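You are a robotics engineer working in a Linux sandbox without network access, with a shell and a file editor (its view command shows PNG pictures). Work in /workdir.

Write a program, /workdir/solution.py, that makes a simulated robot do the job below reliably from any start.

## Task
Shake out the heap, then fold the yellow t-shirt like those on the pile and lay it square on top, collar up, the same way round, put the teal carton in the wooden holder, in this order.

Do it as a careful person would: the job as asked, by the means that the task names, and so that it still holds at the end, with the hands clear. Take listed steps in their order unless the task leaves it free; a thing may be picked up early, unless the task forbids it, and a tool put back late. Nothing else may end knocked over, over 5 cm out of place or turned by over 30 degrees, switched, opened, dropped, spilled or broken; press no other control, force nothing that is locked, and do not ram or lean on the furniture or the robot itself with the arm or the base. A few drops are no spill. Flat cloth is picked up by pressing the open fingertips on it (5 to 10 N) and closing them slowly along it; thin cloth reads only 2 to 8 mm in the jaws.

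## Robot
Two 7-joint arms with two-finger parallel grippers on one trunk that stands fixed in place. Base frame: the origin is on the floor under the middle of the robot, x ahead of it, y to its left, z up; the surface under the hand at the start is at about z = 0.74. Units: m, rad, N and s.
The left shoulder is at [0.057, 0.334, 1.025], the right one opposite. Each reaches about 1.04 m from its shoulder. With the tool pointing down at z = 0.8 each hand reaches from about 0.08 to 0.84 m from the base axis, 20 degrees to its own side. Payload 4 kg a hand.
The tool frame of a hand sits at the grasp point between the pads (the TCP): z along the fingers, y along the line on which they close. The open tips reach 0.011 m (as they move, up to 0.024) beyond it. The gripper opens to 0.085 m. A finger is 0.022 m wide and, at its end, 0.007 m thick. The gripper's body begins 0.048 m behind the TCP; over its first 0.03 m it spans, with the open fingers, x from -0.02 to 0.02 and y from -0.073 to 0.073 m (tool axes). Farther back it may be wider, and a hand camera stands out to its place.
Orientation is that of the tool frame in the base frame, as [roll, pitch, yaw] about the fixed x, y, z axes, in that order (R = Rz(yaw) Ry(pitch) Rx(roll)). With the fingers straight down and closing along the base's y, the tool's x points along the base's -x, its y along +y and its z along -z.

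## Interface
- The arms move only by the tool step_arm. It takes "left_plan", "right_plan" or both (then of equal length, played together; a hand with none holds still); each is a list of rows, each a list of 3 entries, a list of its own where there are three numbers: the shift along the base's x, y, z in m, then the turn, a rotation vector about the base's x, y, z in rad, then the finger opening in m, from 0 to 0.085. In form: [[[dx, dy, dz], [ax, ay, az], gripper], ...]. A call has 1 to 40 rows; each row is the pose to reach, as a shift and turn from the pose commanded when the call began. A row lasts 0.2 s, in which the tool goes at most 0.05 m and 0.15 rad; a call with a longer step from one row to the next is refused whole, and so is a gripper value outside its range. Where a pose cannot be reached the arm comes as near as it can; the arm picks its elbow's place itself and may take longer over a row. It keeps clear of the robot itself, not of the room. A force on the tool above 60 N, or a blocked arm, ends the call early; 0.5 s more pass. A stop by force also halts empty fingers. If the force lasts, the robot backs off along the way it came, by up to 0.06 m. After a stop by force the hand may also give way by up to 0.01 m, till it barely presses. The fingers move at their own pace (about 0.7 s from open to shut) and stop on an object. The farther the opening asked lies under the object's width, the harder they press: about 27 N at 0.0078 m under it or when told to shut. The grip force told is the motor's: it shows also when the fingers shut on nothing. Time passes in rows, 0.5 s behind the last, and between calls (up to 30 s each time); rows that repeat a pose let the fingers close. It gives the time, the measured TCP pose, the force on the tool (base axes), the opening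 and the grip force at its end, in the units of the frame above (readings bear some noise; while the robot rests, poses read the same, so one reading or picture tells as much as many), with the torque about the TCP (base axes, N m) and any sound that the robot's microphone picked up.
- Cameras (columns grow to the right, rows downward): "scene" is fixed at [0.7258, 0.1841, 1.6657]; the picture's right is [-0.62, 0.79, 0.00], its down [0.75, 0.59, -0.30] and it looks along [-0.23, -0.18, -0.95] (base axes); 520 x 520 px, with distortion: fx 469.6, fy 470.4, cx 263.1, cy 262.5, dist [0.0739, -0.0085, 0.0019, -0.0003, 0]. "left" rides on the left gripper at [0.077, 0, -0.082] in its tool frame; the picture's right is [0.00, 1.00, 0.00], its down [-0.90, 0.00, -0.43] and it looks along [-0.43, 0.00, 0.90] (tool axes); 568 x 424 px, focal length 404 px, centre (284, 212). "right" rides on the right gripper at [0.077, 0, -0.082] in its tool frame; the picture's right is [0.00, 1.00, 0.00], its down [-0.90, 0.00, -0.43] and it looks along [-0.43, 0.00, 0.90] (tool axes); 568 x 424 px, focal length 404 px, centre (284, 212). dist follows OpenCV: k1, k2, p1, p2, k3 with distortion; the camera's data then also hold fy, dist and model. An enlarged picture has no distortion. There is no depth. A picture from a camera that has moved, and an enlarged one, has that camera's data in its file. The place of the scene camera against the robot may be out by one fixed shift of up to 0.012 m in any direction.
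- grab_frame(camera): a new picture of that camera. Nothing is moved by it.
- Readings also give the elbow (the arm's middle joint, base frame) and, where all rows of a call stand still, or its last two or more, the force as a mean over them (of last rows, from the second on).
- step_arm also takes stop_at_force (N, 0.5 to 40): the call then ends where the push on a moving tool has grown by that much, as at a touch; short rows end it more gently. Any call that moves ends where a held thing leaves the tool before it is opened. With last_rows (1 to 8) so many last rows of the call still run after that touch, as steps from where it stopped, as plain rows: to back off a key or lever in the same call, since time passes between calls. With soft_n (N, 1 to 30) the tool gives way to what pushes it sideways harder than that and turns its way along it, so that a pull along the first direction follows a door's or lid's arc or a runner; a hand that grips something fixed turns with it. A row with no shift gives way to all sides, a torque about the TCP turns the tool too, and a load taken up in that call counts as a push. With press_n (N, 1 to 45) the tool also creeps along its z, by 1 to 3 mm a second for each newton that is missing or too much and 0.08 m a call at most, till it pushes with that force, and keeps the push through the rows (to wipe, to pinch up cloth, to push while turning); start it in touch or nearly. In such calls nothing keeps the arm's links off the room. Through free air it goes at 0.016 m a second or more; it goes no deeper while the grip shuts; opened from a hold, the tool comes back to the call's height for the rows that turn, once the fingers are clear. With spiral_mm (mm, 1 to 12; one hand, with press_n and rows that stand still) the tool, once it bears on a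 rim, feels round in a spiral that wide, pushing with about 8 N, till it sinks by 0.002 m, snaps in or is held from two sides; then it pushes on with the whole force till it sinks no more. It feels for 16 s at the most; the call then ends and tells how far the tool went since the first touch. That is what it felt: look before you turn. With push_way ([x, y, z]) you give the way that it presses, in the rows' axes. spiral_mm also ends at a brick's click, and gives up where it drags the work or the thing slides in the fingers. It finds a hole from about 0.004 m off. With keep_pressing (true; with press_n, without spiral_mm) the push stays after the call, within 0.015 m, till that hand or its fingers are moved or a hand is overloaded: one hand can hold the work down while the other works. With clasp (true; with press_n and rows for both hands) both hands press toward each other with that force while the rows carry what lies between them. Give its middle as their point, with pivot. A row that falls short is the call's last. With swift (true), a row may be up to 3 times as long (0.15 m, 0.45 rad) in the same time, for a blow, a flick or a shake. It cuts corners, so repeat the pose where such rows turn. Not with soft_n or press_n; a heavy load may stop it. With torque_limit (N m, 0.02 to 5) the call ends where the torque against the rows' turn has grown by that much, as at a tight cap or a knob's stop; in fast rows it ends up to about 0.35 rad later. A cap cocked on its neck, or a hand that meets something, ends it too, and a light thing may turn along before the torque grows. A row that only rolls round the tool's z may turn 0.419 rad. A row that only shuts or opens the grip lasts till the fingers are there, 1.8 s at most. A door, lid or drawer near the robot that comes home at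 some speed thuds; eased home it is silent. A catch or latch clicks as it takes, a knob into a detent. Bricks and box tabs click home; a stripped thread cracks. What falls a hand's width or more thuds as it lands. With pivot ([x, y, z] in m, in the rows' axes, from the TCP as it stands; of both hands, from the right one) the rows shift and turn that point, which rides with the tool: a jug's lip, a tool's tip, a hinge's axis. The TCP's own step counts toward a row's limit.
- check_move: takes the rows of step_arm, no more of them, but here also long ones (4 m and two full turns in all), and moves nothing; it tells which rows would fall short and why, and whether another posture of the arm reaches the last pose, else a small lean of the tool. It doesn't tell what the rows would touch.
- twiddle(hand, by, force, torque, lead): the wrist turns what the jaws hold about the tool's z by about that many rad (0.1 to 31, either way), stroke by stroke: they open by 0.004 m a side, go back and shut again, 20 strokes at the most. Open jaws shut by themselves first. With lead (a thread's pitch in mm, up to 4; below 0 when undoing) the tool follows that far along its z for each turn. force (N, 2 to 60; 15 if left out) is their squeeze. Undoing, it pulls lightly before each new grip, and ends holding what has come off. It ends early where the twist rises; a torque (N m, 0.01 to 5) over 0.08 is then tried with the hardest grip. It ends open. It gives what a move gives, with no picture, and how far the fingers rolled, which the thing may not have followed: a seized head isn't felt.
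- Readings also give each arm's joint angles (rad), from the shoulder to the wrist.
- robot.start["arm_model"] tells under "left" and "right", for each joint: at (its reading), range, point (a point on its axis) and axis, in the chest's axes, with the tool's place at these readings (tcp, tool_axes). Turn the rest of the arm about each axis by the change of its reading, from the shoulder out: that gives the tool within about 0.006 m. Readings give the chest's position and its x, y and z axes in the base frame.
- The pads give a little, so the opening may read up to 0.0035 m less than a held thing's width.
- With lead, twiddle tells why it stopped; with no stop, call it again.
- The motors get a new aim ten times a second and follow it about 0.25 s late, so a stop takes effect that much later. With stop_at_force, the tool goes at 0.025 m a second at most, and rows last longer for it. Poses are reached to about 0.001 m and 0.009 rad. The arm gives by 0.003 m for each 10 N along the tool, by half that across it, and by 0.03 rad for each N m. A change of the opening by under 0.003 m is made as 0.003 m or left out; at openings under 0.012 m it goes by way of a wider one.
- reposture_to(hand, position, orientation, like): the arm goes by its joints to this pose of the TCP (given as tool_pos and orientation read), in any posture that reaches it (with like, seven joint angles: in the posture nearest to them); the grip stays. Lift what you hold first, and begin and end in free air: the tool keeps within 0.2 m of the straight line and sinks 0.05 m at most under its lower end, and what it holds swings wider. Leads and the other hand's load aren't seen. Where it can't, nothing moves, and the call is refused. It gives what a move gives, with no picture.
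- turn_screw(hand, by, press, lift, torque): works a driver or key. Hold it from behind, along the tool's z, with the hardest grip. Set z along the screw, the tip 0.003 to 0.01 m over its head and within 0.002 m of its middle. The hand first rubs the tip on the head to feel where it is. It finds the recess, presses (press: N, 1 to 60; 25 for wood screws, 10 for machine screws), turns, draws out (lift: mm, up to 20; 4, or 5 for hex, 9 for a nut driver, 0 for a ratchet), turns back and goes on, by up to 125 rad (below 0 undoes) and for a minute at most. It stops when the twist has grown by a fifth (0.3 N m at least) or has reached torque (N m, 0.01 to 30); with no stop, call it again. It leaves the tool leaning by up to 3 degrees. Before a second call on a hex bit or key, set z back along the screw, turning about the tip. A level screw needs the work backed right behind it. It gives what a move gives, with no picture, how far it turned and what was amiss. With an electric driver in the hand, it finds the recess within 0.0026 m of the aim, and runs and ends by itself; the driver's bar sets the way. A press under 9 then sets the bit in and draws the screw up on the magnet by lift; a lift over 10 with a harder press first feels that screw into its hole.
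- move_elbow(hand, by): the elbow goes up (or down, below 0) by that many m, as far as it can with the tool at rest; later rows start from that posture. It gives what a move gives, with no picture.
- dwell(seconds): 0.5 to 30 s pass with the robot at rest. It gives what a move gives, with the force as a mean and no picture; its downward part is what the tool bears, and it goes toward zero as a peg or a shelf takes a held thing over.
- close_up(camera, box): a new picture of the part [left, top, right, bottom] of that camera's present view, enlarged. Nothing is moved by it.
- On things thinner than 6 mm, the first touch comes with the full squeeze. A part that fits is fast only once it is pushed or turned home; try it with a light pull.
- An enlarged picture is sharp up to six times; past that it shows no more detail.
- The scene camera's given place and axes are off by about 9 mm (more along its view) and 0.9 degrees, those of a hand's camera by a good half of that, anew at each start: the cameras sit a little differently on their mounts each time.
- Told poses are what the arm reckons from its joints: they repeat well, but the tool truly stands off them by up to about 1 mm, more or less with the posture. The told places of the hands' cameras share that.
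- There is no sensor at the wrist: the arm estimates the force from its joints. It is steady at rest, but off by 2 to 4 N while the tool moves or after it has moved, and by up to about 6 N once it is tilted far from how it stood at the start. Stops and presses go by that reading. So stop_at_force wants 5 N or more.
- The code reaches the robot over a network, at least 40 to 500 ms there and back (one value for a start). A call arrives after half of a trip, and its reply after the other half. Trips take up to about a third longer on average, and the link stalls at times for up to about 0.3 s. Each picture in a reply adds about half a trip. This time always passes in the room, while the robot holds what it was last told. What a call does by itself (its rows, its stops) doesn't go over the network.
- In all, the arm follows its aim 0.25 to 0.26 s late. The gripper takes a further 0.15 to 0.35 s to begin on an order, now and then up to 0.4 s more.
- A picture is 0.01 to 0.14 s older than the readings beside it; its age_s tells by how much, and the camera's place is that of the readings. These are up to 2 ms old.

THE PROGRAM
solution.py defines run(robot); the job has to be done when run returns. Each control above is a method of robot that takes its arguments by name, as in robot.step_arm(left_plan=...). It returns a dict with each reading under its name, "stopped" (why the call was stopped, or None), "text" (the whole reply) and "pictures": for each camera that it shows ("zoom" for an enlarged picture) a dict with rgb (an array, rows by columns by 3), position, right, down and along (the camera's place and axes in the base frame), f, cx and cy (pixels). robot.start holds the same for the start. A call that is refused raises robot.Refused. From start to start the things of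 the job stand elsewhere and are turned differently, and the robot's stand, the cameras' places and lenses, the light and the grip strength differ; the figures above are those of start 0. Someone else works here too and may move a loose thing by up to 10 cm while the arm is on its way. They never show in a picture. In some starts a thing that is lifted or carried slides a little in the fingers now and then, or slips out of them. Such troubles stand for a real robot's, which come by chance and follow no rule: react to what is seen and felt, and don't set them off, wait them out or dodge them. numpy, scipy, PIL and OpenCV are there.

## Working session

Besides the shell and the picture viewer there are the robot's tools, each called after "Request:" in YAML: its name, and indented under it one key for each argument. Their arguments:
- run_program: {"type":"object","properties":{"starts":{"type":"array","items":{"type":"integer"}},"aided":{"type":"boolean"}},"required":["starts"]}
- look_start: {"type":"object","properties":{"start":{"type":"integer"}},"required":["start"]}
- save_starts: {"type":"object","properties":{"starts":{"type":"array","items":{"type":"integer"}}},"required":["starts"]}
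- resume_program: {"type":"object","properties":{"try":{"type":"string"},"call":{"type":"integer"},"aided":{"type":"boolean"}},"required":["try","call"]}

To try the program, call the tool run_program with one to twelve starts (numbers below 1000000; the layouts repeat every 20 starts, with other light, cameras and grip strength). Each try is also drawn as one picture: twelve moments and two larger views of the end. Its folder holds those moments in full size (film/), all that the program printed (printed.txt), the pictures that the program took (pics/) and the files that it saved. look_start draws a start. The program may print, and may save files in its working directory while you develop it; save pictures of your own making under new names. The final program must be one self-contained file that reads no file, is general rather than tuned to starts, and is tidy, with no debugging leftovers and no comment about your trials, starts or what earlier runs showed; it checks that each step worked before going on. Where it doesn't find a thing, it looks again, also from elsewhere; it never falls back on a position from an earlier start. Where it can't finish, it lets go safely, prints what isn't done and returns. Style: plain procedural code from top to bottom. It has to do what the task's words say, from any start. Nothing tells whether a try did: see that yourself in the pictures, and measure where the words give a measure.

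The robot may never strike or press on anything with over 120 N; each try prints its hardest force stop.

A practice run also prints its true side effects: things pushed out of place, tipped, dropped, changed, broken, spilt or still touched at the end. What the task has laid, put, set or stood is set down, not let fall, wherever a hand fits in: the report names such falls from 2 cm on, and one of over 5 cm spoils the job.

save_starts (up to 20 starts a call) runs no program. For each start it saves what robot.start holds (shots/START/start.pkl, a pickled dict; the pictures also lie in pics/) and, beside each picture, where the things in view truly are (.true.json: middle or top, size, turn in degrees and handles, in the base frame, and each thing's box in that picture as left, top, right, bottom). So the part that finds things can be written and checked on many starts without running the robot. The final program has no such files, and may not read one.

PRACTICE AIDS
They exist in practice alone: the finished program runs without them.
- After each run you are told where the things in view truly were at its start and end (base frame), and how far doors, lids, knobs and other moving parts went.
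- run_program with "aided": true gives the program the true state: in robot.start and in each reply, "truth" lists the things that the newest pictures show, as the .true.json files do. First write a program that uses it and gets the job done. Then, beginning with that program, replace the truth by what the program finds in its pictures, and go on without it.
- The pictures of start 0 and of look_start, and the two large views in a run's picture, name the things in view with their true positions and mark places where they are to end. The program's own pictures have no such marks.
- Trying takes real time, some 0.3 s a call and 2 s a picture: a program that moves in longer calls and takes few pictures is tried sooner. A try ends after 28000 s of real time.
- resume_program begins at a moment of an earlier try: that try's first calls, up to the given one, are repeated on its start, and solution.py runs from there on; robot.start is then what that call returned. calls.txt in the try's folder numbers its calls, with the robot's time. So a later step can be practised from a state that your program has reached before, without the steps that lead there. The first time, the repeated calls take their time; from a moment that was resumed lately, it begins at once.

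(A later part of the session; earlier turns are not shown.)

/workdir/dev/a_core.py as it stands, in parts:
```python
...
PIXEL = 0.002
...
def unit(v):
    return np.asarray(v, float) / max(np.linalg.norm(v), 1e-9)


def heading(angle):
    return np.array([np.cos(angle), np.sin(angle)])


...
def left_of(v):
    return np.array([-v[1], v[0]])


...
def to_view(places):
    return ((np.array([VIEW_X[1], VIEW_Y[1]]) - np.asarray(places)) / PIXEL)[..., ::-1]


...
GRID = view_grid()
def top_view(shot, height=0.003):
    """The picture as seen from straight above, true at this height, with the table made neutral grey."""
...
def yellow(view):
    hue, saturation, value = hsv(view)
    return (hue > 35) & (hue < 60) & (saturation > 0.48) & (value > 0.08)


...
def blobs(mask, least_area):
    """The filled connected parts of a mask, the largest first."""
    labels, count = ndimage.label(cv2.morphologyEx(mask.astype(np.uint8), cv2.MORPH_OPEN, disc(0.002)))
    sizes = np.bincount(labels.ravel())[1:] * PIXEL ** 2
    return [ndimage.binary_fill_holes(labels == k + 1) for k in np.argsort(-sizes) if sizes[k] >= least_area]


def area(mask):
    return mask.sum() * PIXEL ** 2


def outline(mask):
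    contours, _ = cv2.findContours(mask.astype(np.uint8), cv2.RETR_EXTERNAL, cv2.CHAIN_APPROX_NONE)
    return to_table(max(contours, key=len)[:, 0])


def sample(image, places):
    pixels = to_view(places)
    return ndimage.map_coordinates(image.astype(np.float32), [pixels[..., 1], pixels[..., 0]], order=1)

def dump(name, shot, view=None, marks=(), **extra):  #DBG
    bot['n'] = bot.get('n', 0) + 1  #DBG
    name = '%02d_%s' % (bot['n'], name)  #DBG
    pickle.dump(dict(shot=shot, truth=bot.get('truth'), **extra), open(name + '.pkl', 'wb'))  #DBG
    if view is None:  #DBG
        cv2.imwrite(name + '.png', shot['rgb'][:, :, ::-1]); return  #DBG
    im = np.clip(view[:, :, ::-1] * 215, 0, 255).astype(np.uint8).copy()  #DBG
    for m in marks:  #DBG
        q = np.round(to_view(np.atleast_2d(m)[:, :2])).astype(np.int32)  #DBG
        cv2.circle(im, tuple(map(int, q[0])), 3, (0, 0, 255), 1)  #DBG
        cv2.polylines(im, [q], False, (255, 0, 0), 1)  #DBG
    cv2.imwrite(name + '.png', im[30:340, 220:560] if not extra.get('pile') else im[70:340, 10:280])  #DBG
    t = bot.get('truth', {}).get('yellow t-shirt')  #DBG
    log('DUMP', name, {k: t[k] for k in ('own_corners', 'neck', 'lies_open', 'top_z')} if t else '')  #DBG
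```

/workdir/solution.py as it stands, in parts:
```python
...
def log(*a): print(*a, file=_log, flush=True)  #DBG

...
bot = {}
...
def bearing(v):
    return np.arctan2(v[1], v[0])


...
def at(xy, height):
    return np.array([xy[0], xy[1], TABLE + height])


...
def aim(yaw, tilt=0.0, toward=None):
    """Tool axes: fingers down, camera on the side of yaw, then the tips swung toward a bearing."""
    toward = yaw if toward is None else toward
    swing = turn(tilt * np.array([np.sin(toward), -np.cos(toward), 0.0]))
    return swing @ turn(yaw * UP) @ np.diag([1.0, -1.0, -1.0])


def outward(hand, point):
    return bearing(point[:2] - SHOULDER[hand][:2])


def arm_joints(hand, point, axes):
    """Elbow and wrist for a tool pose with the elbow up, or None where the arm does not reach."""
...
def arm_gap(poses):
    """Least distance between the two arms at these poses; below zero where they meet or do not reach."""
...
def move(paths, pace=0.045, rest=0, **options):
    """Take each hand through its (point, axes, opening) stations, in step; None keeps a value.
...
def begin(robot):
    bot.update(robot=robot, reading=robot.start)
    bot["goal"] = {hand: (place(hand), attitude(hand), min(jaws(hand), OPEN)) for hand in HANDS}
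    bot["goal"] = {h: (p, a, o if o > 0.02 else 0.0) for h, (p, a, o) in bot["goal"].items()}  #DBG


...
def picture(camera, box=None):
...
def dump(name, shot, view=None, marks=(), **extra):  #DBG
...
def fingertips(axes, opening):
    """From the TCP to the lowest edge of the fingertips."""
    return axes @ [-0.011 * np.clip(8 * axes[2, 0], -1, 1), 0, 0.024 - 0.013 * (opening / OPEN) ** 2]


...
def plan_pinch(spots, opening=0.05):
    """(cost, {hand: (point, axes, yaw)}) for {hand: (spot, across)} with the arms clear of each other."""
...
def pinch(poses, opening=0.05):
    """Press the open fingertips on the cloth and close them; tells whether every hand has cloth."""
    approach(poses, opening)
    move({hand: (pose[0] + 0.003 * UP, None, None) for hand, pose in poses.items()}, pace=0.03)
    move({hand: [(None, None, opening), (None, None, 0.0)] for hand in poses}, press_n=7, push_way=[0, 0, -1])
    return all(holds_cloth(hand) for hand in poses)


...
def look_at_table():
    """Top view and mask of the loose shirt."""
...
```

View /workdir/view/m.jpg

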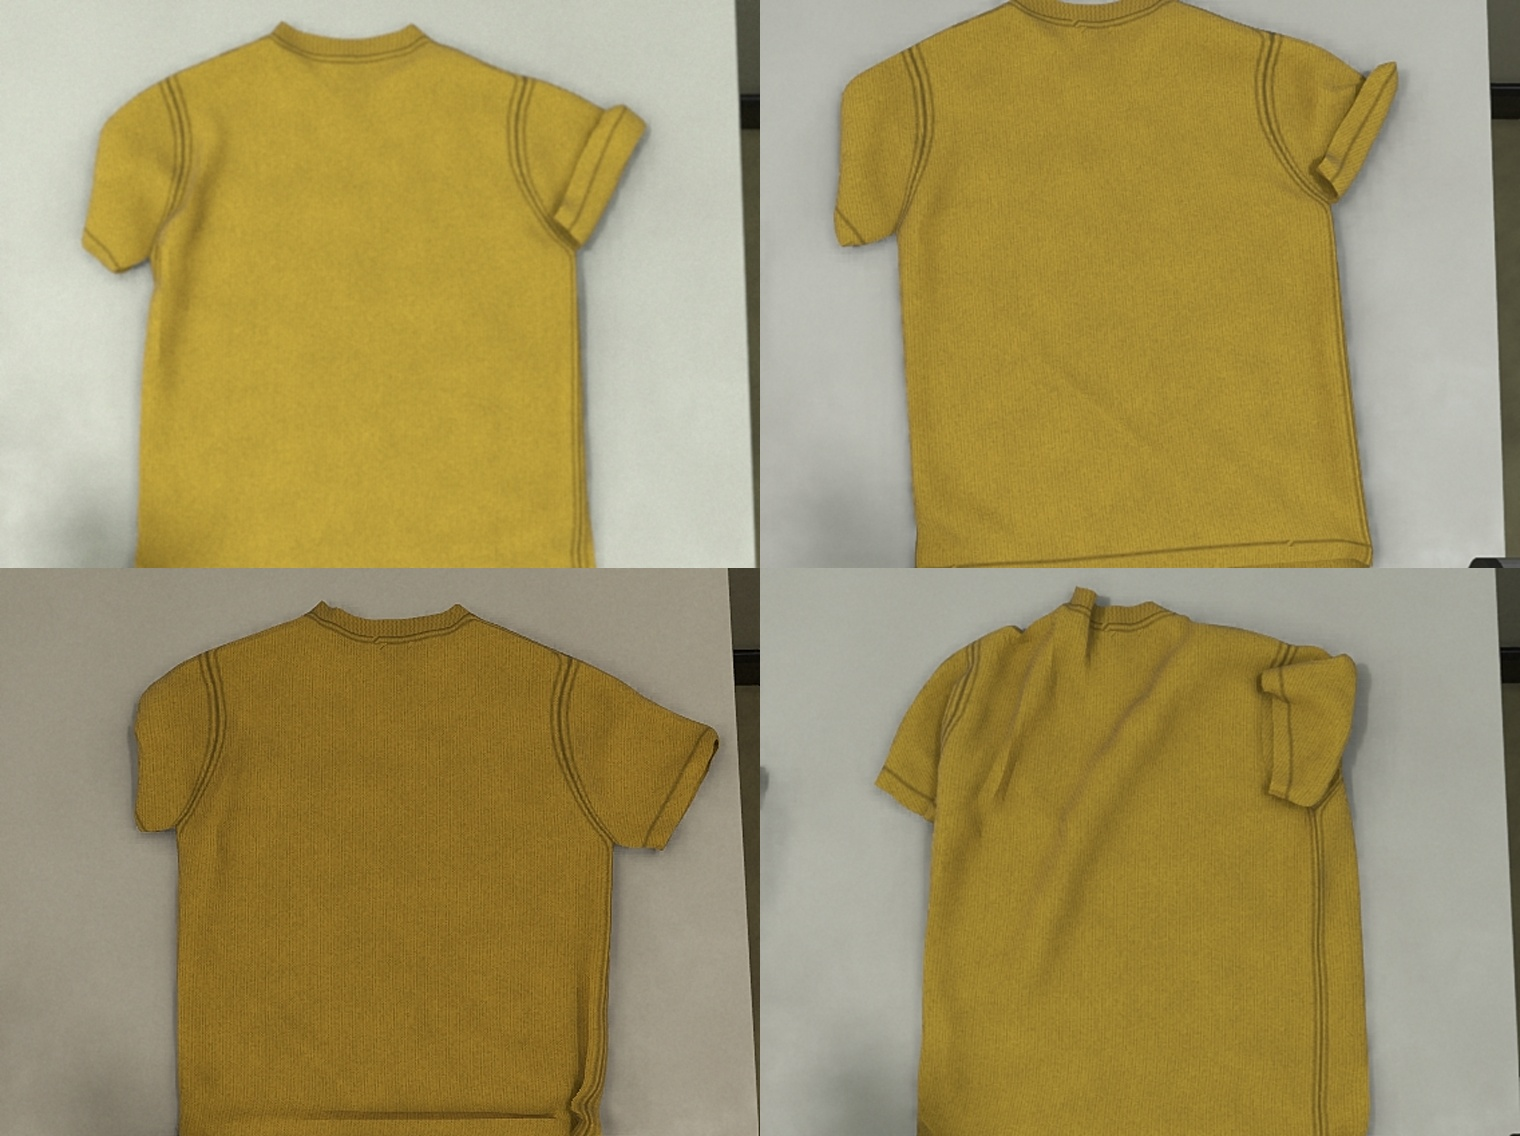

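```bash
cd /workdir; cat > dev/lib.py <<'E'
import os,sys,glob,pickle
_cwd=os.getcwd(); os.makedirs('/tmp/fake',exist_ok=True); os.chdir('/tmp/fake')
exec(''.join(open(f).read() for f in sorted(glob.glob('/workdir/dev/[a-h]_*.py'))))
os.chdir(_cwd)
def load(f): return pickle.load(open(f,'rb'))
def bgr(view): return np.clip(view[:,:,::-1]*215,0,255).astype(np.uint8).copy()
def mont(ims,c,name='/workdir/view/m.jpg'):
    ims=list(ims)
    while len(ims)%c: ims.append(ims[0]*0)
    cv2.imwrite(name,np.vstack([np.hstack(ims[i:i+c]) for i in range(0,len(ims),c)]),[cv2.IMWRITE_JPEG_QUALITY,90])
E
cat > /tmp/t.py <<'E'
exec(open('/workdir/dev/lib.py').read())
im=np.full((900,1000,3),255,np.uint8)
cols=[(0,0,255),(0,160,0),(255,0,0),(0,0,0),(200,0,200)]
for f,c in zip(['8/09','7/09','9/09','2/05','4/09'],cols):
    d=load(f'/workdir/runs/009_start{f}_look.pkl'); v=top_view(d['shot']); m=blobs(yellow(v)&(GRID[...,1]<0.22),0.005)[0]
    o=outline(m)
    L=o[(o[:,0]>0.54)&(o[:,0]<0.70)]; mid=L[:,1].mean()
    a=np.polyfit(*L[L[:,1]>mid].T,1); b=np.polyfit(*L[L[:,1]<mid].T,1); cl=(a+b)/2
    ax=unit([1,cl[0]]); p=np.array([0.6,np.polyval(cl,0.6)])
    u=(o-p)@ax; w=(o-p)@left_of(ax); top=u.max(); u-=top
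    print(f,'width',np.polyval(a-b,0.62),'len',-u.min(),'len mid',-u[abs(w)<0.05].min(),d['truth']['yellow t-shirt']['own_corners'],d['truth']['yellow t-shirt']['neck'],np.round(p+top*ax,3))
    cv2.polylines(im,[np.c_[500-w*2000,20-u*2000].astype(np.int32)],True,c,1)
for k in range(-5,6): cv2.line(im,(500+k*100,0),(500+k*100,900),(200,200,200))
for k in range(9): cv2.line(im,(0,20+k*100),(1000,20+k*100),(200,200,200))
cv2.imwrite('/workdir/view/m.jpg',im)
E
python3 /tmp/t.py
```

```text
8/09 width 0.31020253164556977 len 0.42435949621093694 len mid 0.42435949621093694 [[0.481, -0.225, 0.749], [0.488, 0.073, 0.742], [0.785, 0.087, 0.746], [0.846, -0.259, 0.755]] [0.902, -0.053, 0.742] [ 0.9   -0.066]
7/09 width 0.3145569620253164 len 0.443482488761788 len mid 0.43758819070595195 [[0.502, -0.249, 0.756], [0.482, 0.063, 0.752], [0.805, 0.086, 0.741], [0.859, -0.273, 0.765]] [0.912, -0.047, 0.742] [ 0.931 -0.043]
9/09 width 0.30574683544303793 len 0.4177789025536407 len mid 0.41616706498950373 [[0.475, -0.205, 0.758], [0.486, 0.045, 0.743], [0.784, 0.059, 0.746], [0.796, -0.329, 0.749]] [0.888, -0.089, 0.742] [ 0.891 -0.096]
2/05 width 0.3074936708860759 len 0.43015080021001445 len mid 0.42836712262630994 [[0.472, -0.219, 0.748], [0.482, 0.07, 0.753], [0.819, 0.057, 0.757], [0.802, -0.29, 0.742]] [0.886, -0.058, 0.742] [ 0.899 -0.061]
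4/09 width 0.313772151898734 len 0.43820421145649835 len mid 0.43201099077898353 [[0.461, 0.035, 0.742], [0.487, -0.244, 0.751], [0.836, -0.244, 0.751], [0.776, 0.081, 0.741]] [0.887, -0.115, 0.742] [ 0.912 -0.108]
```

View /workdir/view/m.jpg

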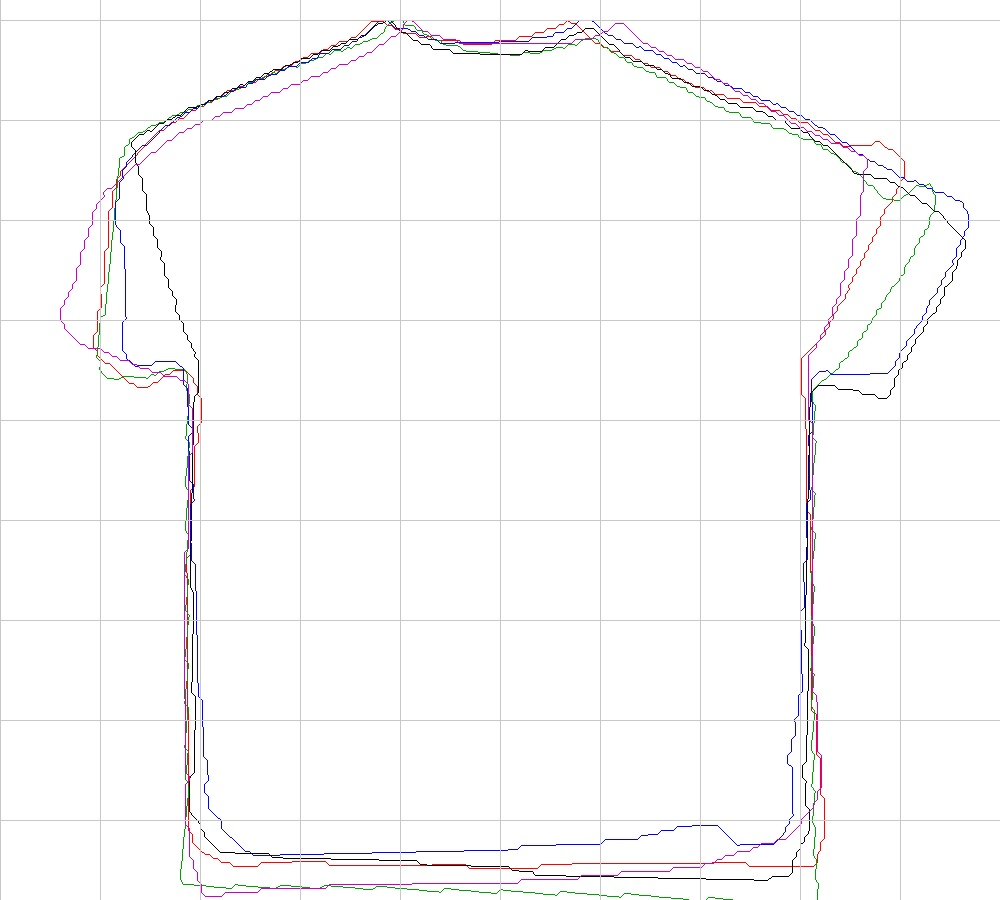

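```bash
cd /workdir; cat > dev/c_shape.py <<'E'


# ---------------------------------------------------------------- the shirt's shape

# Half the outline of a flat t-shirt: toward the collar, to the left; the collar's tips are at zero.
LENGTH, HALF_WIDTH = 0.44, 0.155
HALF_PATTERN = np.array([[-0.013, 0], [-0.01, 0.03], [0, 0.05], [-0.05, 0.15], [-0.1, 0.235], [-0.185, 0.197],
                         [-0.18, HALF_WIDTH], [-LENGTH, HALF_WIDTH], [-LENGTH, 0]])
PATTERN = np.vstack([HALF_PATTERN, HALF_PATTERN[-2:0:-1] * [1, -1]])


def from_frame(frame, points):
    """Points given along and across a frame (x, y, angle) as places on the table."""
    along = heading(frame[2])
    return frame[:2] + np.asarray(points) @ np.array([along, left_of(along)])


def into_frame(frame, places):
    along = heading(frame[2])
    return (np.asarray(places) - frame[:2]) @ np.array([along, left_of(along)]).T


def filled(polygon):
    return cv2.fillPoly(np.zeros(GRID.shape[:2], np.uint8), [np.round(to_view(polygon)).astype(np.int32)], 1) > 0


def along_edges(polygon, step=0.008):
    return np.vstack([np.linspace(a, b, max(round(np.linalg.norm(b - a) / step), 1), endpoint=False)
                      for a, b in zip(polygon, np.roll(polygon, -1, axis=0))])


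def edge_distance(mask):
    """Distance from the mask's edge, below zero inside."""
    inside = mask.astype(np.uint8)
    return PIXEL * (cv2.distanceTransform(1 - inside, cv2.DIST_L2, 3) - cv2.distanceTransform(inside, cv2.DIST_L2, 3))


def fit_pattern(mask, angles):
    """The frame in which the flat pattern fits the mask best, and how much of the two overlaps."""
    distance, points = edge_distance(mask), along_edges(PATTERN)
    middle = GRID[mask].mean(axis=0)
    fits = []
    for angle in angles:
        frame = np.append(middle + 0.215 * heading(angle), angle)
        for scale in (0.03, 0.006):
            frame = optimize.least_squares(lambda f: sample(distance, from_frame(f, points)), frame, loss="cauchy",
                                           f_scale=scale, x_scale=[1, 1, 5], diff_step=None, max_nfev=15).x
        pattern = filled(from_frame(frame, PATTERN))
        fits.append(((pattern & mask).sum() / (pattern | mask).sum(), frame))
    return max(fits, key=lambda fit: fit[0])[::-1]
E
cat > /tmp/t.py <<'E'
exec(open('/workdir/dev/lib.py').read())
import time
ims=[]
for f in sorted(glob.glob('/workdir/runs/009_start*/0[579]_look.pkl')):
    d=load(f); v=top_view(d['shot']); b=blobs(yellow(v)&(GRID[...,1]<0.22),0.005)
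    if not b or area(b[0])<0.06: continue
    m=b[0]; t=time.time(); fr,s=fit_pattern(m,np.arange(8)*np.pi/4); t=time.time()-t
    im=bgr(v); cv2.polylines(im,[np.round(to_view(from_frame(fr,PATTERN))).astype(np.int32)],True,(255,0,0),1)
    im=im[30:340,220:560].copy(); cv2.putText(im,'%s %.2f a%.3f o%.2f'%(f[22:-9],s,area(m),d['truth']['yellow t-shirt']['lies_open']),(3,20),0,0.5,(0,0,255),1); ims.append(im)
print(t); mont(ims,6)
E
python3 /tmp/t.py
```

```text
0.09999728202819824
```

View /workdir/view/m.jpg

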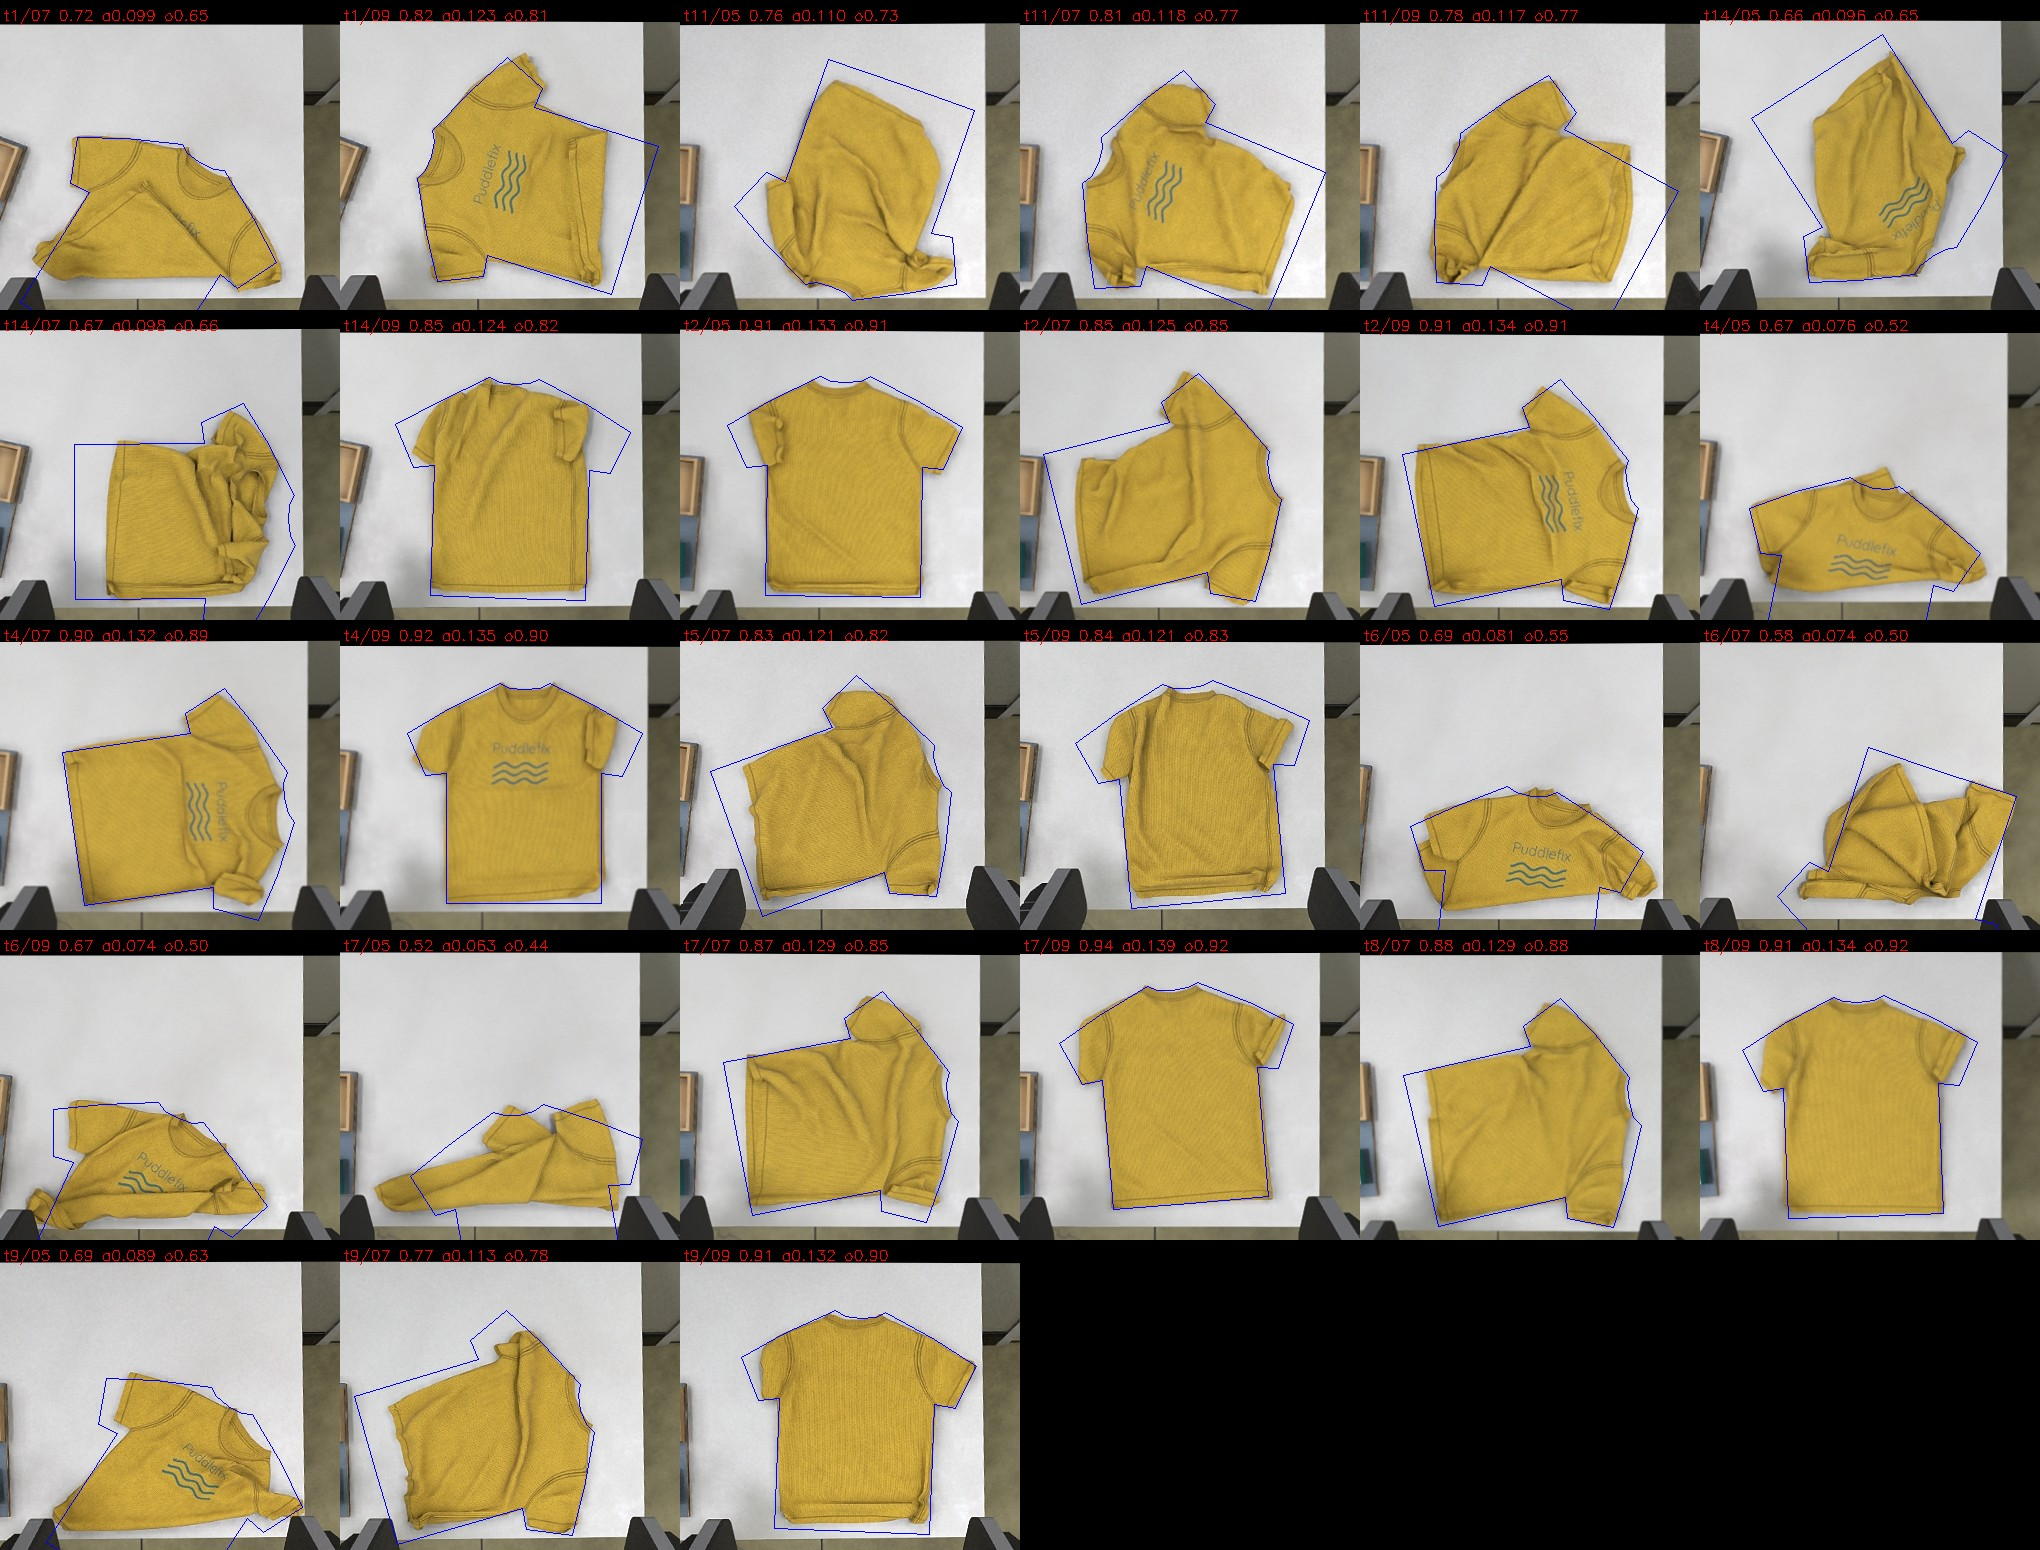

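```bash
cd /workdir; cat > dev/e8.py <<'E'


def edge_at(mask, frame, along, side):
    """The outermost place of the cloth on one side at this distance from the collar, in the frame."""
    points = into_frame(frame, outline(mask))
    points = points[abs(points[:, 0] - along) < 0.008]
    return np.array([along, side * (side * points[:, 1]).max()])


def leaning(hand, point, yaw, lean):
    """Tool axes with the tips swung by the vector lean, or as near to that as the hand reaches."""
    for more in np.arange(0, 1.5, 0.05):
        swing = lean + more * heading(outward(hand, point))
        axes = aim(yaw, np.linalg.norm(swing), bearing(swing))
        if arm_joints(hand, point, axes):
            break
    return axes


def fold_over(poses, targets, rise, lean, opening):
    stations = {hand: [] for hand in poses}
    ways = {hand: targets[hand] - poses[hand][0][:2] for hand in poses}
    for share in np.linspace(0, 1, 7)[1:]:
        for hand in poses:
            span = np.linalg.norm(ways[hand])
            spot = poses[hand][0][:2] + (0.5 - 0.5 * np.cos(np.pi * share)) * 0.5 * ways[hand] + 0.5 * share * ways[hand]
            height = rise * span * np.sin(np.pi * share) + 0.015 * share
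            axes = leaning(hand, at(spot, height + 0.02), poses[hand][2], -lean * share * unit(ways[hand]))
            stations[hand].append((at(spot, height) - fingertips(axes, 0), axes, None))
        log('gap', arm_gap({h: stations[h][-1] for h in poses}))
    move({h: s[:3] for h, s in stations.items()}, pace=0.025)
    dump('mid', picture('scene', [100, 130, 340, 370]))
    move({h: s[3:] for h, s in stations.items()}, pace=0.025)
    dump('mid', picture('scene', [100, 130, 340, 370]))
    move({hand: (None, None, opening) for hand in poses})
    move({hand: [(bot["goal"][hand][0] + np.append(0.025 * unit(ways[hand]), 0.02), None, None),
                 (bot["goal"][hand][0] + np.append(0.025 * unit(ways[hand]), 0.08), None, None)] for hand in poses})


def fold_side(mask, frame, side):
    hem = into_frame(frame, outline(mask))[:, 0].min()
    far, near = ("left", "right") if side > 0 else ("right", "left")
    out = side * left_of(heading(frame[2]))
    holds = {far: edge_at(mask, frame, -0.125, side), near: edge_at(mask, frame, hem + 0.035, side)}
    opening, inset = 0.035, 0.008
    cost, poses = plan_pinch({hand: (from_frame(frame, p) - inset * out, out) for hand, p in holds.items()}, opening)
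    log('plan', cost, holds, poses)
    log('pinched', pinch(poses, opening))
    dump('mid', picture('scene', [100, 130, 340, 370]))
    targets = {hand: from_frame(frame, [p[0], side * (2 * 0.09 + 0.012) - p[1]]) for hand, p in holds.items()}
    fold_over(poses, targets, 0.4, 0.6, 0.03)


def run(robot):
    begin(robot)
    view, mask = look_at_table()
    frame, fit = fit_pattern(mask, [0])
    marks = [from_frame(frame, [[0, s * 0.0945], [-0.44, s * 0.0945]]) for s in (1, -1)]
    dump('look', bot['shot'], view, marks, zoom=picture('right', [120, 40, 448, 330]))
    for side in (-1, 1):
        fold_side(mask, frame, side)
        view, mask = look_at_table()
        dump('look', bot['shot'], view, marks, zoom=picture('right', [120, 40, 448, 330]))
E
cat > dev/mk.sh <<'E'
#!/bin/bash
cd /workdir; cat dev/[a-h]_*.py "$@" > solution.py
E
chmod +x dev/mk.sh; dev/mk.sh dev/e8.py; python3 dev/fake.py runs/009_start8/09_look.pkl; cut -c1-150 /tmp/fake/log.txt
```

```text
ok 0.3376181125640869
  l t=3.1 w0 [0.45 0.33 1.05] e0.000 r0.00 0.085 [0.0, 0.0, 0.0] [-0.7, 0.4, -1.2, 1.5, 0.4, 1.5, 2.6] 
  r t=3.1 w0 [ 0.53 -0.08  1.3 ] e0.000 r0.00 0.085 [0.0, 0.0, 0.0] [-0.4, 0.6, -1.1, 1.5, 0.5, 1.4, 2.4] 
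DUMP 01_look 
plan 0.13049999999999973 {'right': array([-0.125     , -0.19495958]), 'left': array([-0.40143487, -0.15817767])} {'right': (array([ 0.79219837, -0.247
       [ 1.65150876e-01, -9.84944309e-01,  5.10871526e-02],
       [ 2.95520207e-01, -2.32225553e-18, -9.55336489e-01]]), np.float64(0.17374477156938745)), 'left': (array([ 0.51502822, -0.21787833,  0.76407309]
       [ 2.26821151e-02, -9.99718106e-01,  7.01640043e-03],
       [ 2.95520207e-01,  3.48226028e-19, -9.55336489e-01]]), np.float64(0.02374477156938748))}
  l t=5.4 w0 [ 0.515 -0.218  0.844] e0.000 r0.00 0.035 [0.0, 0.0, 0.0] [-0.7, 0.4, -1.2, 1.5, 0.4, 1.5, 2.6] 
  r t=5.4 w0 [ 0.792 -0.247  0.844] e0.000 r0.00 0.035 [0.0, 0.0, 0.0] [-0.4, 0.6, -1.1, 1.5, 0.5, 1.4, 2.4] 
  r t=6.5 w0 [ 0.792 -0.247  0.767] e0.000 r0.00 0.035 [0.0, 0.0, 0.0] [-0.4, 0.6, -1.1, 1.5, 0.5, 1.4, 2.4] 
  l t=6.5 w0 [ 0.515 -0.218  0.767] e0.000 r0.00 0.035 [0.0, 0.0, 0.0] [-0.7, 0.4, -1.2, 1.5, 0.4, 1.5, 2.6] 
  r t=7.4 w0 [ 0.792 -0.247  0.767] e0.000 r0.00 0.003 [0.0, 0.0, 0.0] [-0.4, 0.6, -1.1, 1.5, 0.5, 1.4, 2.4] 
  l t=7.4 w0 [ 0.515 -0.218  0.767] e0.000 r0.00 0.003 [0.0, 0.0, 0.0] [-0.7, 0.4, -1.2, 1.5, 0.4, 1.5, 2.6] 
pinched True
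gap -0.024911930582786915
gap -0.0216214411572304
gap -0.020088520929253964
gap -1.0
gap -1.0
gap -0.023467482049185737
  r t=9.3 w0 [ 0.792 -0.145  0.85 ] e0.002 r0.00 0.003 [0.0, 0.0, 0.0] [-0.4, 0.6, -1.1, 1.5, 0.5, 1.4, 2.4] 
  l t=9.3 w0 [ 0.512 -0.153  0.819] e0.002 r0.00 0.003 [0.0, 0.0, 0.0] [-0.7, 0.4, -1.2, 1.5, 0.4, 1.5, 2.6] 
  r t=11.0 w0 [ 0.782 -0.046  0.78 ] e0.002 r0.00 0.003 [0.0, 0.0, 0.0] [-0.4, 0.6, -1.1, 1.5, 0.5, 1.4, 2.4] 
  l t=11.0 w0 [ 0.509 -0.088  0.777] e0.002 r0.00 0.003 [0.0, 0.0, 0.0] [-0.7, 0.4, -1.2, 1.5, 0.4, 1.5, 2.6] 
  r t=11.7 w0 [ 0.782 -0.046  0.78 ] e0.002 r0.00 0.03 [0.0, 0.0, 0.0] [-0.4, 0.6, -1.1, 1.5, 0.5, 1.4, 2.4] 
  l t=11.7 w0 [ 0.509 -0.088  0.777] e0.002 r0.00 0.03 [0.0, 0.0, 0.0] [-0.7, 0.4, -1.2, 1.5, 0.4, 1.5, 2.6] 
  r t=12.8 w0 [ 0.781 -0.021  0.86 ] e0.002 r0.00 0.03 [0.0, 0.0, 0.0] [-0.4, 0.6, -1.1, 1.5, 0.5, 1.4, 2.4] 
  l t=12.8 w0 [ 0.508 -0.063  0.857] e0.002 r0.00 0.03 [0.0, 0.0, 0.0] [-0.7, 0.4, -1.2, 1.5, 0.4, 1.5, 2.6] 
  l t=14.7 w0 [0.45  0.33  1.052] e0.002 r0.00 0.085 [0.0, 0.0, 0.0] [-0.7, 0.4, -1.2, 1.5, 0.4, 1.5, 2.6] 
  r t=14.7 w0 [ 0.53  -0.08   1.302] e0.002 r0.00 0.085 [0.0, 0.0, 0.0] [-0.4, 0.6, -1.1, 1.5, 0.5, 1.4, 2.4] 
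DUMP 05_look 
plan 0.07800000000000001 {'left': array([-0.125     ,  0.19350086]), 'right': array([-0.40143487,  0.16006508])} {'left': (array([0.7834153 , 0.124268
       [ 2.26821151e-02, -9.99718106e-01,  7.01640043e-03],
       [ 2.95520207e-01,  3.24998154e-19, -9.55336489e-01]]), np.float64(0.023744771569387202)), 'right': (array([0.51023451, 0.0843358 , 0.76354674])
       [ 2.32692703e-02, -9.99718106e-01,  4.71691460e-03],
       [ 1.98669331e-01, -1.63184046e-19, -9.80066578e-01]]), np.float64(0.023744771569387813))}
  l t=16.6 w0 [0.783 0.124 0.846] e0.002 r0.00 0.035 [0.0, 0.0, 0.0] [-0.7, 0.4, -1.2, 1.5, 0.4, 1.5, 2.6] 
  r t=16.6 w0 [0.51  0.084 0.846] e0.002 r0.00 0.035 [0.0, 0.0, 0.0] [-0.4, 0.6, -1.1, 1.5, 0.5, 1.4, 2.4] 
  l t=17.7 w0 [0.783 0.124 0.769] e0.002 r0.00 0.035 [0.0, 0.0, 0.0] [-0.7, 0.4, -1.2, 1.5, 0.4, 1.5, 2.6] 
  r t=17.7 w0 [0.51  0.084 0.769] e0.002 r0.00 0.035 [0.0, 0.0, 0.0] [-0.4, 0.6, -1.1, 1.5, 0.5, 1.4, 2.4] 
  l t=18.6 w0 [0.783 0.124 0.769] e0.002 r0.00 0.003 [0.0, 0.0, 0.0] [-0.7, 0.4, -1.2, 1.5, 0.4, 1.5, 2.6] 
  r t=18.6 w0 [0.51  0.084 0.769] e0.002 r0.00 0.003 [0.0, 0.0, 0.0] [-0.4, 0.6, -1.1, 1.5, 0.5, 1.4, 2.4] 
pinched True
gap -1.0
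gap 0.018076284115140118
gap -1.0
gap 0.01319867922640916
gap 0.009366583367063731
gap -0.013052890396265941
  l t=20.3 w0 [0.785 0.027 0.851] e0.002 r0.00 0.003 [0.0, 0.0, 0.0] [-0.7, 0.4, -1.2, 1.5, 0.4, 1.5, 2.6] 
  r t=20.3 w0 [0.51  0.017 0.821] e0.002 r0.00 0.003 [0.0, 0.0, 0.0] [-0.4, 0.6, -1.1, 1.5, 0.5, 1.4, 2.4] 
  l t=22.0 w0 [ 0.778 -0.069  0.782] e0.002 r0.00 0.003 [0.0, 0.0, 0.0] [-0.7, 0.4, -1.2, 1.5, 0.4, 1.5, 2.6] 
  r t=22.0 w0 [ 0.509 -0.049  0.777] e0.002 r0.00 0.003 [0.0, 0.0, 0.0] [-0.4, 0.6, -1.1, 1.5, 0.5, 1.4, 2.4] 
  l t=22.7 w0 [ 0.778 -0.069  0.782] e0.002 r0.00 0.03 [0.0, 0.0, 0.0] [-0.7, 0.4, -1.2, 1.5, 0.4, 1.5, 2.6] 
  r t=22.7 w0 [ 0.509 -0.049  0.777] e0.002 r0.00 0.03 [0.0, 0.0, 0.0] [-0.4, 0.6, -1.1, 1.5, 0.5, 1.4, 2.4] 
  l t=23.8 w0 [ 0.778 -0.094  0.862] e0.002 r0.00 0.03 [0.0, 0.0, 0.0] [-0.7, 0.4, -1.2, 1.5, 0.4, 1.5, 2.6] 
  r t=23.8 w0 [ 0.508 -0.074  0.857] e0.002 r0.00 0.03 [0.0, 0.0, 0.0] [-0.4, 0.6, -1.1, 1.5, 0.5, 1.4, 2.4] 
  l t=25.9 w0 [0.45  0.33  1.052] e0.002 r0.00 0.085 [0.0, 0.0, 0.0] [-0.7, 0.4, -1.2, 1.5, 0.4, 1.5, 2.6] 
  r t=25.9 w0 [ 0.53  -0.08   1.302] e0.002 r0.00 0.085 [0.0, 0.0, 0.0] [-0.4, 0.6, -1.1, 1.5, 0.5, 1.4, 2.4] 
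DUMP 09_look 
```

```bash
cd /workdir; python3 - <<'E'
s=open('dev/e8.py').read()
a=s.index('def fold_side'); b=s.index('def run')
s=s[:a]+'''def fold_side(mask, frame, side):
    hem = into_frame(frame, outline(mask))[:, 0].min()
    hand = "left" if side > 0 else "right"
    out = side * left_of(heading(frame[2]))
    opening, inset = 0.035, 0.008
    for along in (-0.125, hem + 0.04):
        p = edge_at(mask, frame, along, side)
        cost, poses = plan_pinch({hand: (from_frame(frame, p) - inset * out, out)}, opening)
        log('pinched', pinch(poses, opening))
        dump('mid', picture('scene', [100, 130, 340, 370]))
        fold_over(poses, {hand: from_frame(frame, [p[0], side * (2 * 0.09 + 0.012) - p[1]])}, 0.4, 0.6, 0.03)
        view, mask = look_at_table()
        dump('look', bot['shot'], view, [from_frame(frame, [[0, s * 0.0945], [-0.44, s * 0.0945]]) for s in (1, -1)], zoom=picture('right', [120, 40, 448, 330]))


def run(robot):
    begin(robot)
    view, mask = look_at_table()
    frame, fit = fit_pattern(mask, [0])
    marks = [from_frame(frame, [[0, s * 0.0945], [-0.44, s * 0.0945]]) for s in (1, -1)]
    dump('look', bot['shot'], view, marks, zoom=picture('right', [120, 40, 448, 330]))
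    for side in (-1, 1):
        fold_side(mask, frame, side)
'''
s=s.replace("[100, 130, 340, 370]","[20, 150, 280, 410]")
open('dev/e8.py','w').write(s)
E
dev/mk.sh dev/e8.py; python3 dev/fake.py runs/009_start8/09_look.pkl
```

```text
ok 0.43632936477661133
```

Request:
resume_program:
  try: "009_start8"
  call: 57
  aided: true

```text
start 8: the program ran to its end; ended at 256 s after 55 calls; force stops 0; side effects: none; picture: runs/010_start8/film.png
truly, at the start (base frame, m): yellow t-shirt middle [0.674, 0.067, 0.772], its own corners (two of the hem, then the upper outer ends) [[0.67, 0.146, 0.741], [0.679, 0.074, 0.741], [0.576, 0.018, 0.741], [0.751, 0.122, 0.741]], the middle of its top edge [0.652, -0.017, 0.745], 20% lying open; teal carton middle [0.571, 0.261, 0.763], turned -82.0 degrees; wooden holder top [0.715, 0.271, 0.753], turned -86.0 degrees; folded yellow t-shirt middle [0.629, 0.428, 0.78], turned -85.0 degrees; pile board middle [0.637, 0.388, 0.753], turned -86.0 degrees; folded yellow t-shirt middle [0.641, 0.435, 0.759], turned -87.0 degrees
truly, at the end (base frame, m): yellow t-shirt middle [0.705, -0.06, 0.749], its own corners (two of the hem, then the upper outer ends) [[0.503, -0.09, 0.755], [0.494, -0.01, 0.76], [0.781, -0.019, 0.754], [0.815, -0.039, 0.75]], the middle of its top edge [0.9, -0.05, 0.742], 53% lying open; teal carton middle [0.571, 0.261, 0.763], turned -82.0 degrees; wooden holder top [0.715, 0.271, 0.753], turned -86.0 degrees; folded yellow t-shirt middle [0.629, 0.428, 0.78], turned -85.0 degrees; folded yellow t-shirt middle [0.641, 0.435, 0.759], turned -87.0 degrees; pile board middle [0.637, 0.388, 0.753], turned -86.0 degrees
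```

```bash
cd /workdir; python3 dev/grid.py 010 'look|mid' 330; cut -c1-130 runs/010_start8/log.txt | head -40
```

```text
  l t=167.5 w1 [0.45  0.331 1.05 ] e0.001 r0.00 0.0848 [-1.5, -0.3, -0.8] [0.0, 0.1, 0.0, 1.8, -0.0, 1.1, 0.0] 
  r t=167.5 w1 [ 0.53  -0.079  1.299] e0.001 r0.01 0.0852 [0.2, 0.1, 1.3] [1.1, 0.3, 0.8, 0.9, 0.0, 1.5, -0.4] 
DUMP 01_look {'own_corners': [[0.481, -0.225, 0.749], [0.488, 0.073, 0.742], [0.785, 0.087, 0.746], [0.846, -0.259, 0.755]], 'neck
  l t=171.6 w1 [0.45 0.33 1.05] e0.001 r0.00 0.0848 [-3.1, 0.1, -1.5] [0.0, 0.1, 0.0, 1.8, -0.0, 1.1, 0.0] 
  r t=171.6 w1 [ 0.796 -0.248  0.843] e0.001 r0.01 0.0348 [-0.4, -0.6, -0.3] [0.3, 1.1, 0.6, 0.7, -0.6, 1.2, 0.1] 
  r t=173.2 w2 [ 0.796 -0.248  0.768] e0.002 r0.00 0.0352 [0.7, -0.4, 3.7] [0.3, 1.2, 0.6, 0.8, -0.6, 1.1, 0.2] 
  r t=179.2 w22 [ 0.797 -0.245  0.769] e0.004 r0.00 0.0052 [-0.1, 2.2, 6.8] [0.3, 1.2, 0.6, 0.8, -0.6, 1.1, 0.2] 
pinched True
gap 1.0
gap 1.0
gap 1.0
gap -1.0
gap 1.0
gap 1.0
  r t=182.1 w8 [ 0.792 -0.149  0.845] e0.005 r0.00 0.0048 [0.9, -0.6, -1.0] [0.5, 1.2, 0.7, 0.6, -0.4, 1.3, -0.2] 
  r t=185.0 w7 [ 0.782 -0.046  0.78 ] e0.001 r0.00 0.0048 [1.6, 0.4, -0.7] [0.8, 1.4, 0.9, 0.6, -0.2, 1.1, -0.6] 
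  r t=187.3 w6 [ 0.782 -0.046  0.78 ] e0.001 r0.01 0.03 [1.6, 0.4, -0.8] [0.8, 1.4, 0.9, 0.6, -0.2, 1.1, -0.6] 
  r t=188.9 w4 [ 0.781 -0.021  0.86 ] e0.001 r0.01 0.03 [1.3, 1.0, -1.1] [0.8, 1.3, 0.9, 0.4, -0.2, 1.3, -0.5] 
  l t=191.7 w2 [0.45 0.33 1.05] e0.001 r0.00 0.0848 [-1.7, -0.6, -1.5] [0.0, 0.1, 0.0, 1.8, -0.0, 1.1, 0.0] 
  r t=191.7 w2 [ 0.53 -0.08  1.3 ] e0.000 r0.01 0.0852 [0.6, 0.9, -1.1] [1.2, 0.3, 1.0, 0.9, -0.1, 1.6, -0.4] 
DUMP 05_look {'own_corners': [[0.521, -0.22, 0.747], [0.485, 0.073, 0.742], [0.785, 0.087, 0.746], [0.827, -0.025, 0.756]], 'neck'
  l t=195.3 w2 [0.45 0.33 1.05] e0.000 r0.00 0.0848 [-0.9, -1.0, -2.1] [0.0, 0.1, 0.0, 1.8, -0.0, 1.1, 0.0] 
  r t=195.3 w2 [ 0.516 -0.206  0.842] e0.001 r0.01 0.0352 [0.1, -0.6, -0.2] [0.7, 0.7, 0.8, 1.7, -0.6, 0.9, 0.3] 
  r t=196.9 w2 [ 0.516 -0.206  0.766] e0.001 r0.01 0.0352 [0.3, -1.5, 2.3] [0.7, 0.8, 0.6, 1.8, -0.7, 0.8, 0.4] 
  r t=203.1 w22 [ 0.517 -0.204  0.766] e0.003 r0.01 0.0052 [0.8, 0.1, 6.8] [0.7, 0.8, 0.6, 1.8, -0.7, 0.8, 0.4] 
pinched True
gap 1.0
gap 1.0
gap 1.0
gap 1.0
gap 1.0
gap 1.0
  r t=205.7 w9 [ 0.513 -0.154  0.806] e0.002 r0.01 0.0032 [0.2, -1.2, 0.1] [1.0, 0.9, 0.9, 1.6, -0.5, 1.0, -0.1] 
  r t=208.0 w6 [ 0.512 -0.102  0.774] e0.002 r0.01 0.0032 [0.7, -0.6, -0.2] [1.1, 1.2, 0.9, 1.3, -0.4, 1.3, -0.3] 
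  r t=210.1 w5 [ 0.512 -0.102  0.774] e0.002 r0.01 0.0304 [0.7, -0.8, 0.4] [1.2, 1.2, 0.9, 1.3, -0.4, 1.3, -0.3] 
  r t=211.7 w4 [ 0.511 -0.076  0.853] e0.002 r0.01 0.0304 [1.3, -1.3, -1.5] [1.2, 1.1, 1.0, 1.1, -0.3, 1.5, -0.4] 
  l t=214.6 w2 [0.45 0.33 1.05] e0.000 r0.00 0.0848 [-1.1, -0.8, 0.3] [0.0, 0.1, 0.0, 1.8, -0.0, 1.1, 0.0] 
  r t=214.6 w2 [ 0.53  -0.08   1.298] e0.002 r0.01 0.0852 [0.6, -0.1, -0.4] [1.3, 0.4, 1.2, 0.9, -0.2, 1.6, -0.3] 
DUMP 09_look {'own_corners': [[0.505, -0.099, 0.754], [0.48, 0.068, 0.742], [0.785, 0.087, 0.746], [0.825, -0.024, 0.756]], 'neck'
  l t=218.6 w1 [0.786 0.122 0.845] e0.004 r0.01 0.0348 [-1.9, -0.1, -2.8] [0.3, 1.2, 0.1, 0.6, 0.0, 1.2, -0.3] 
```

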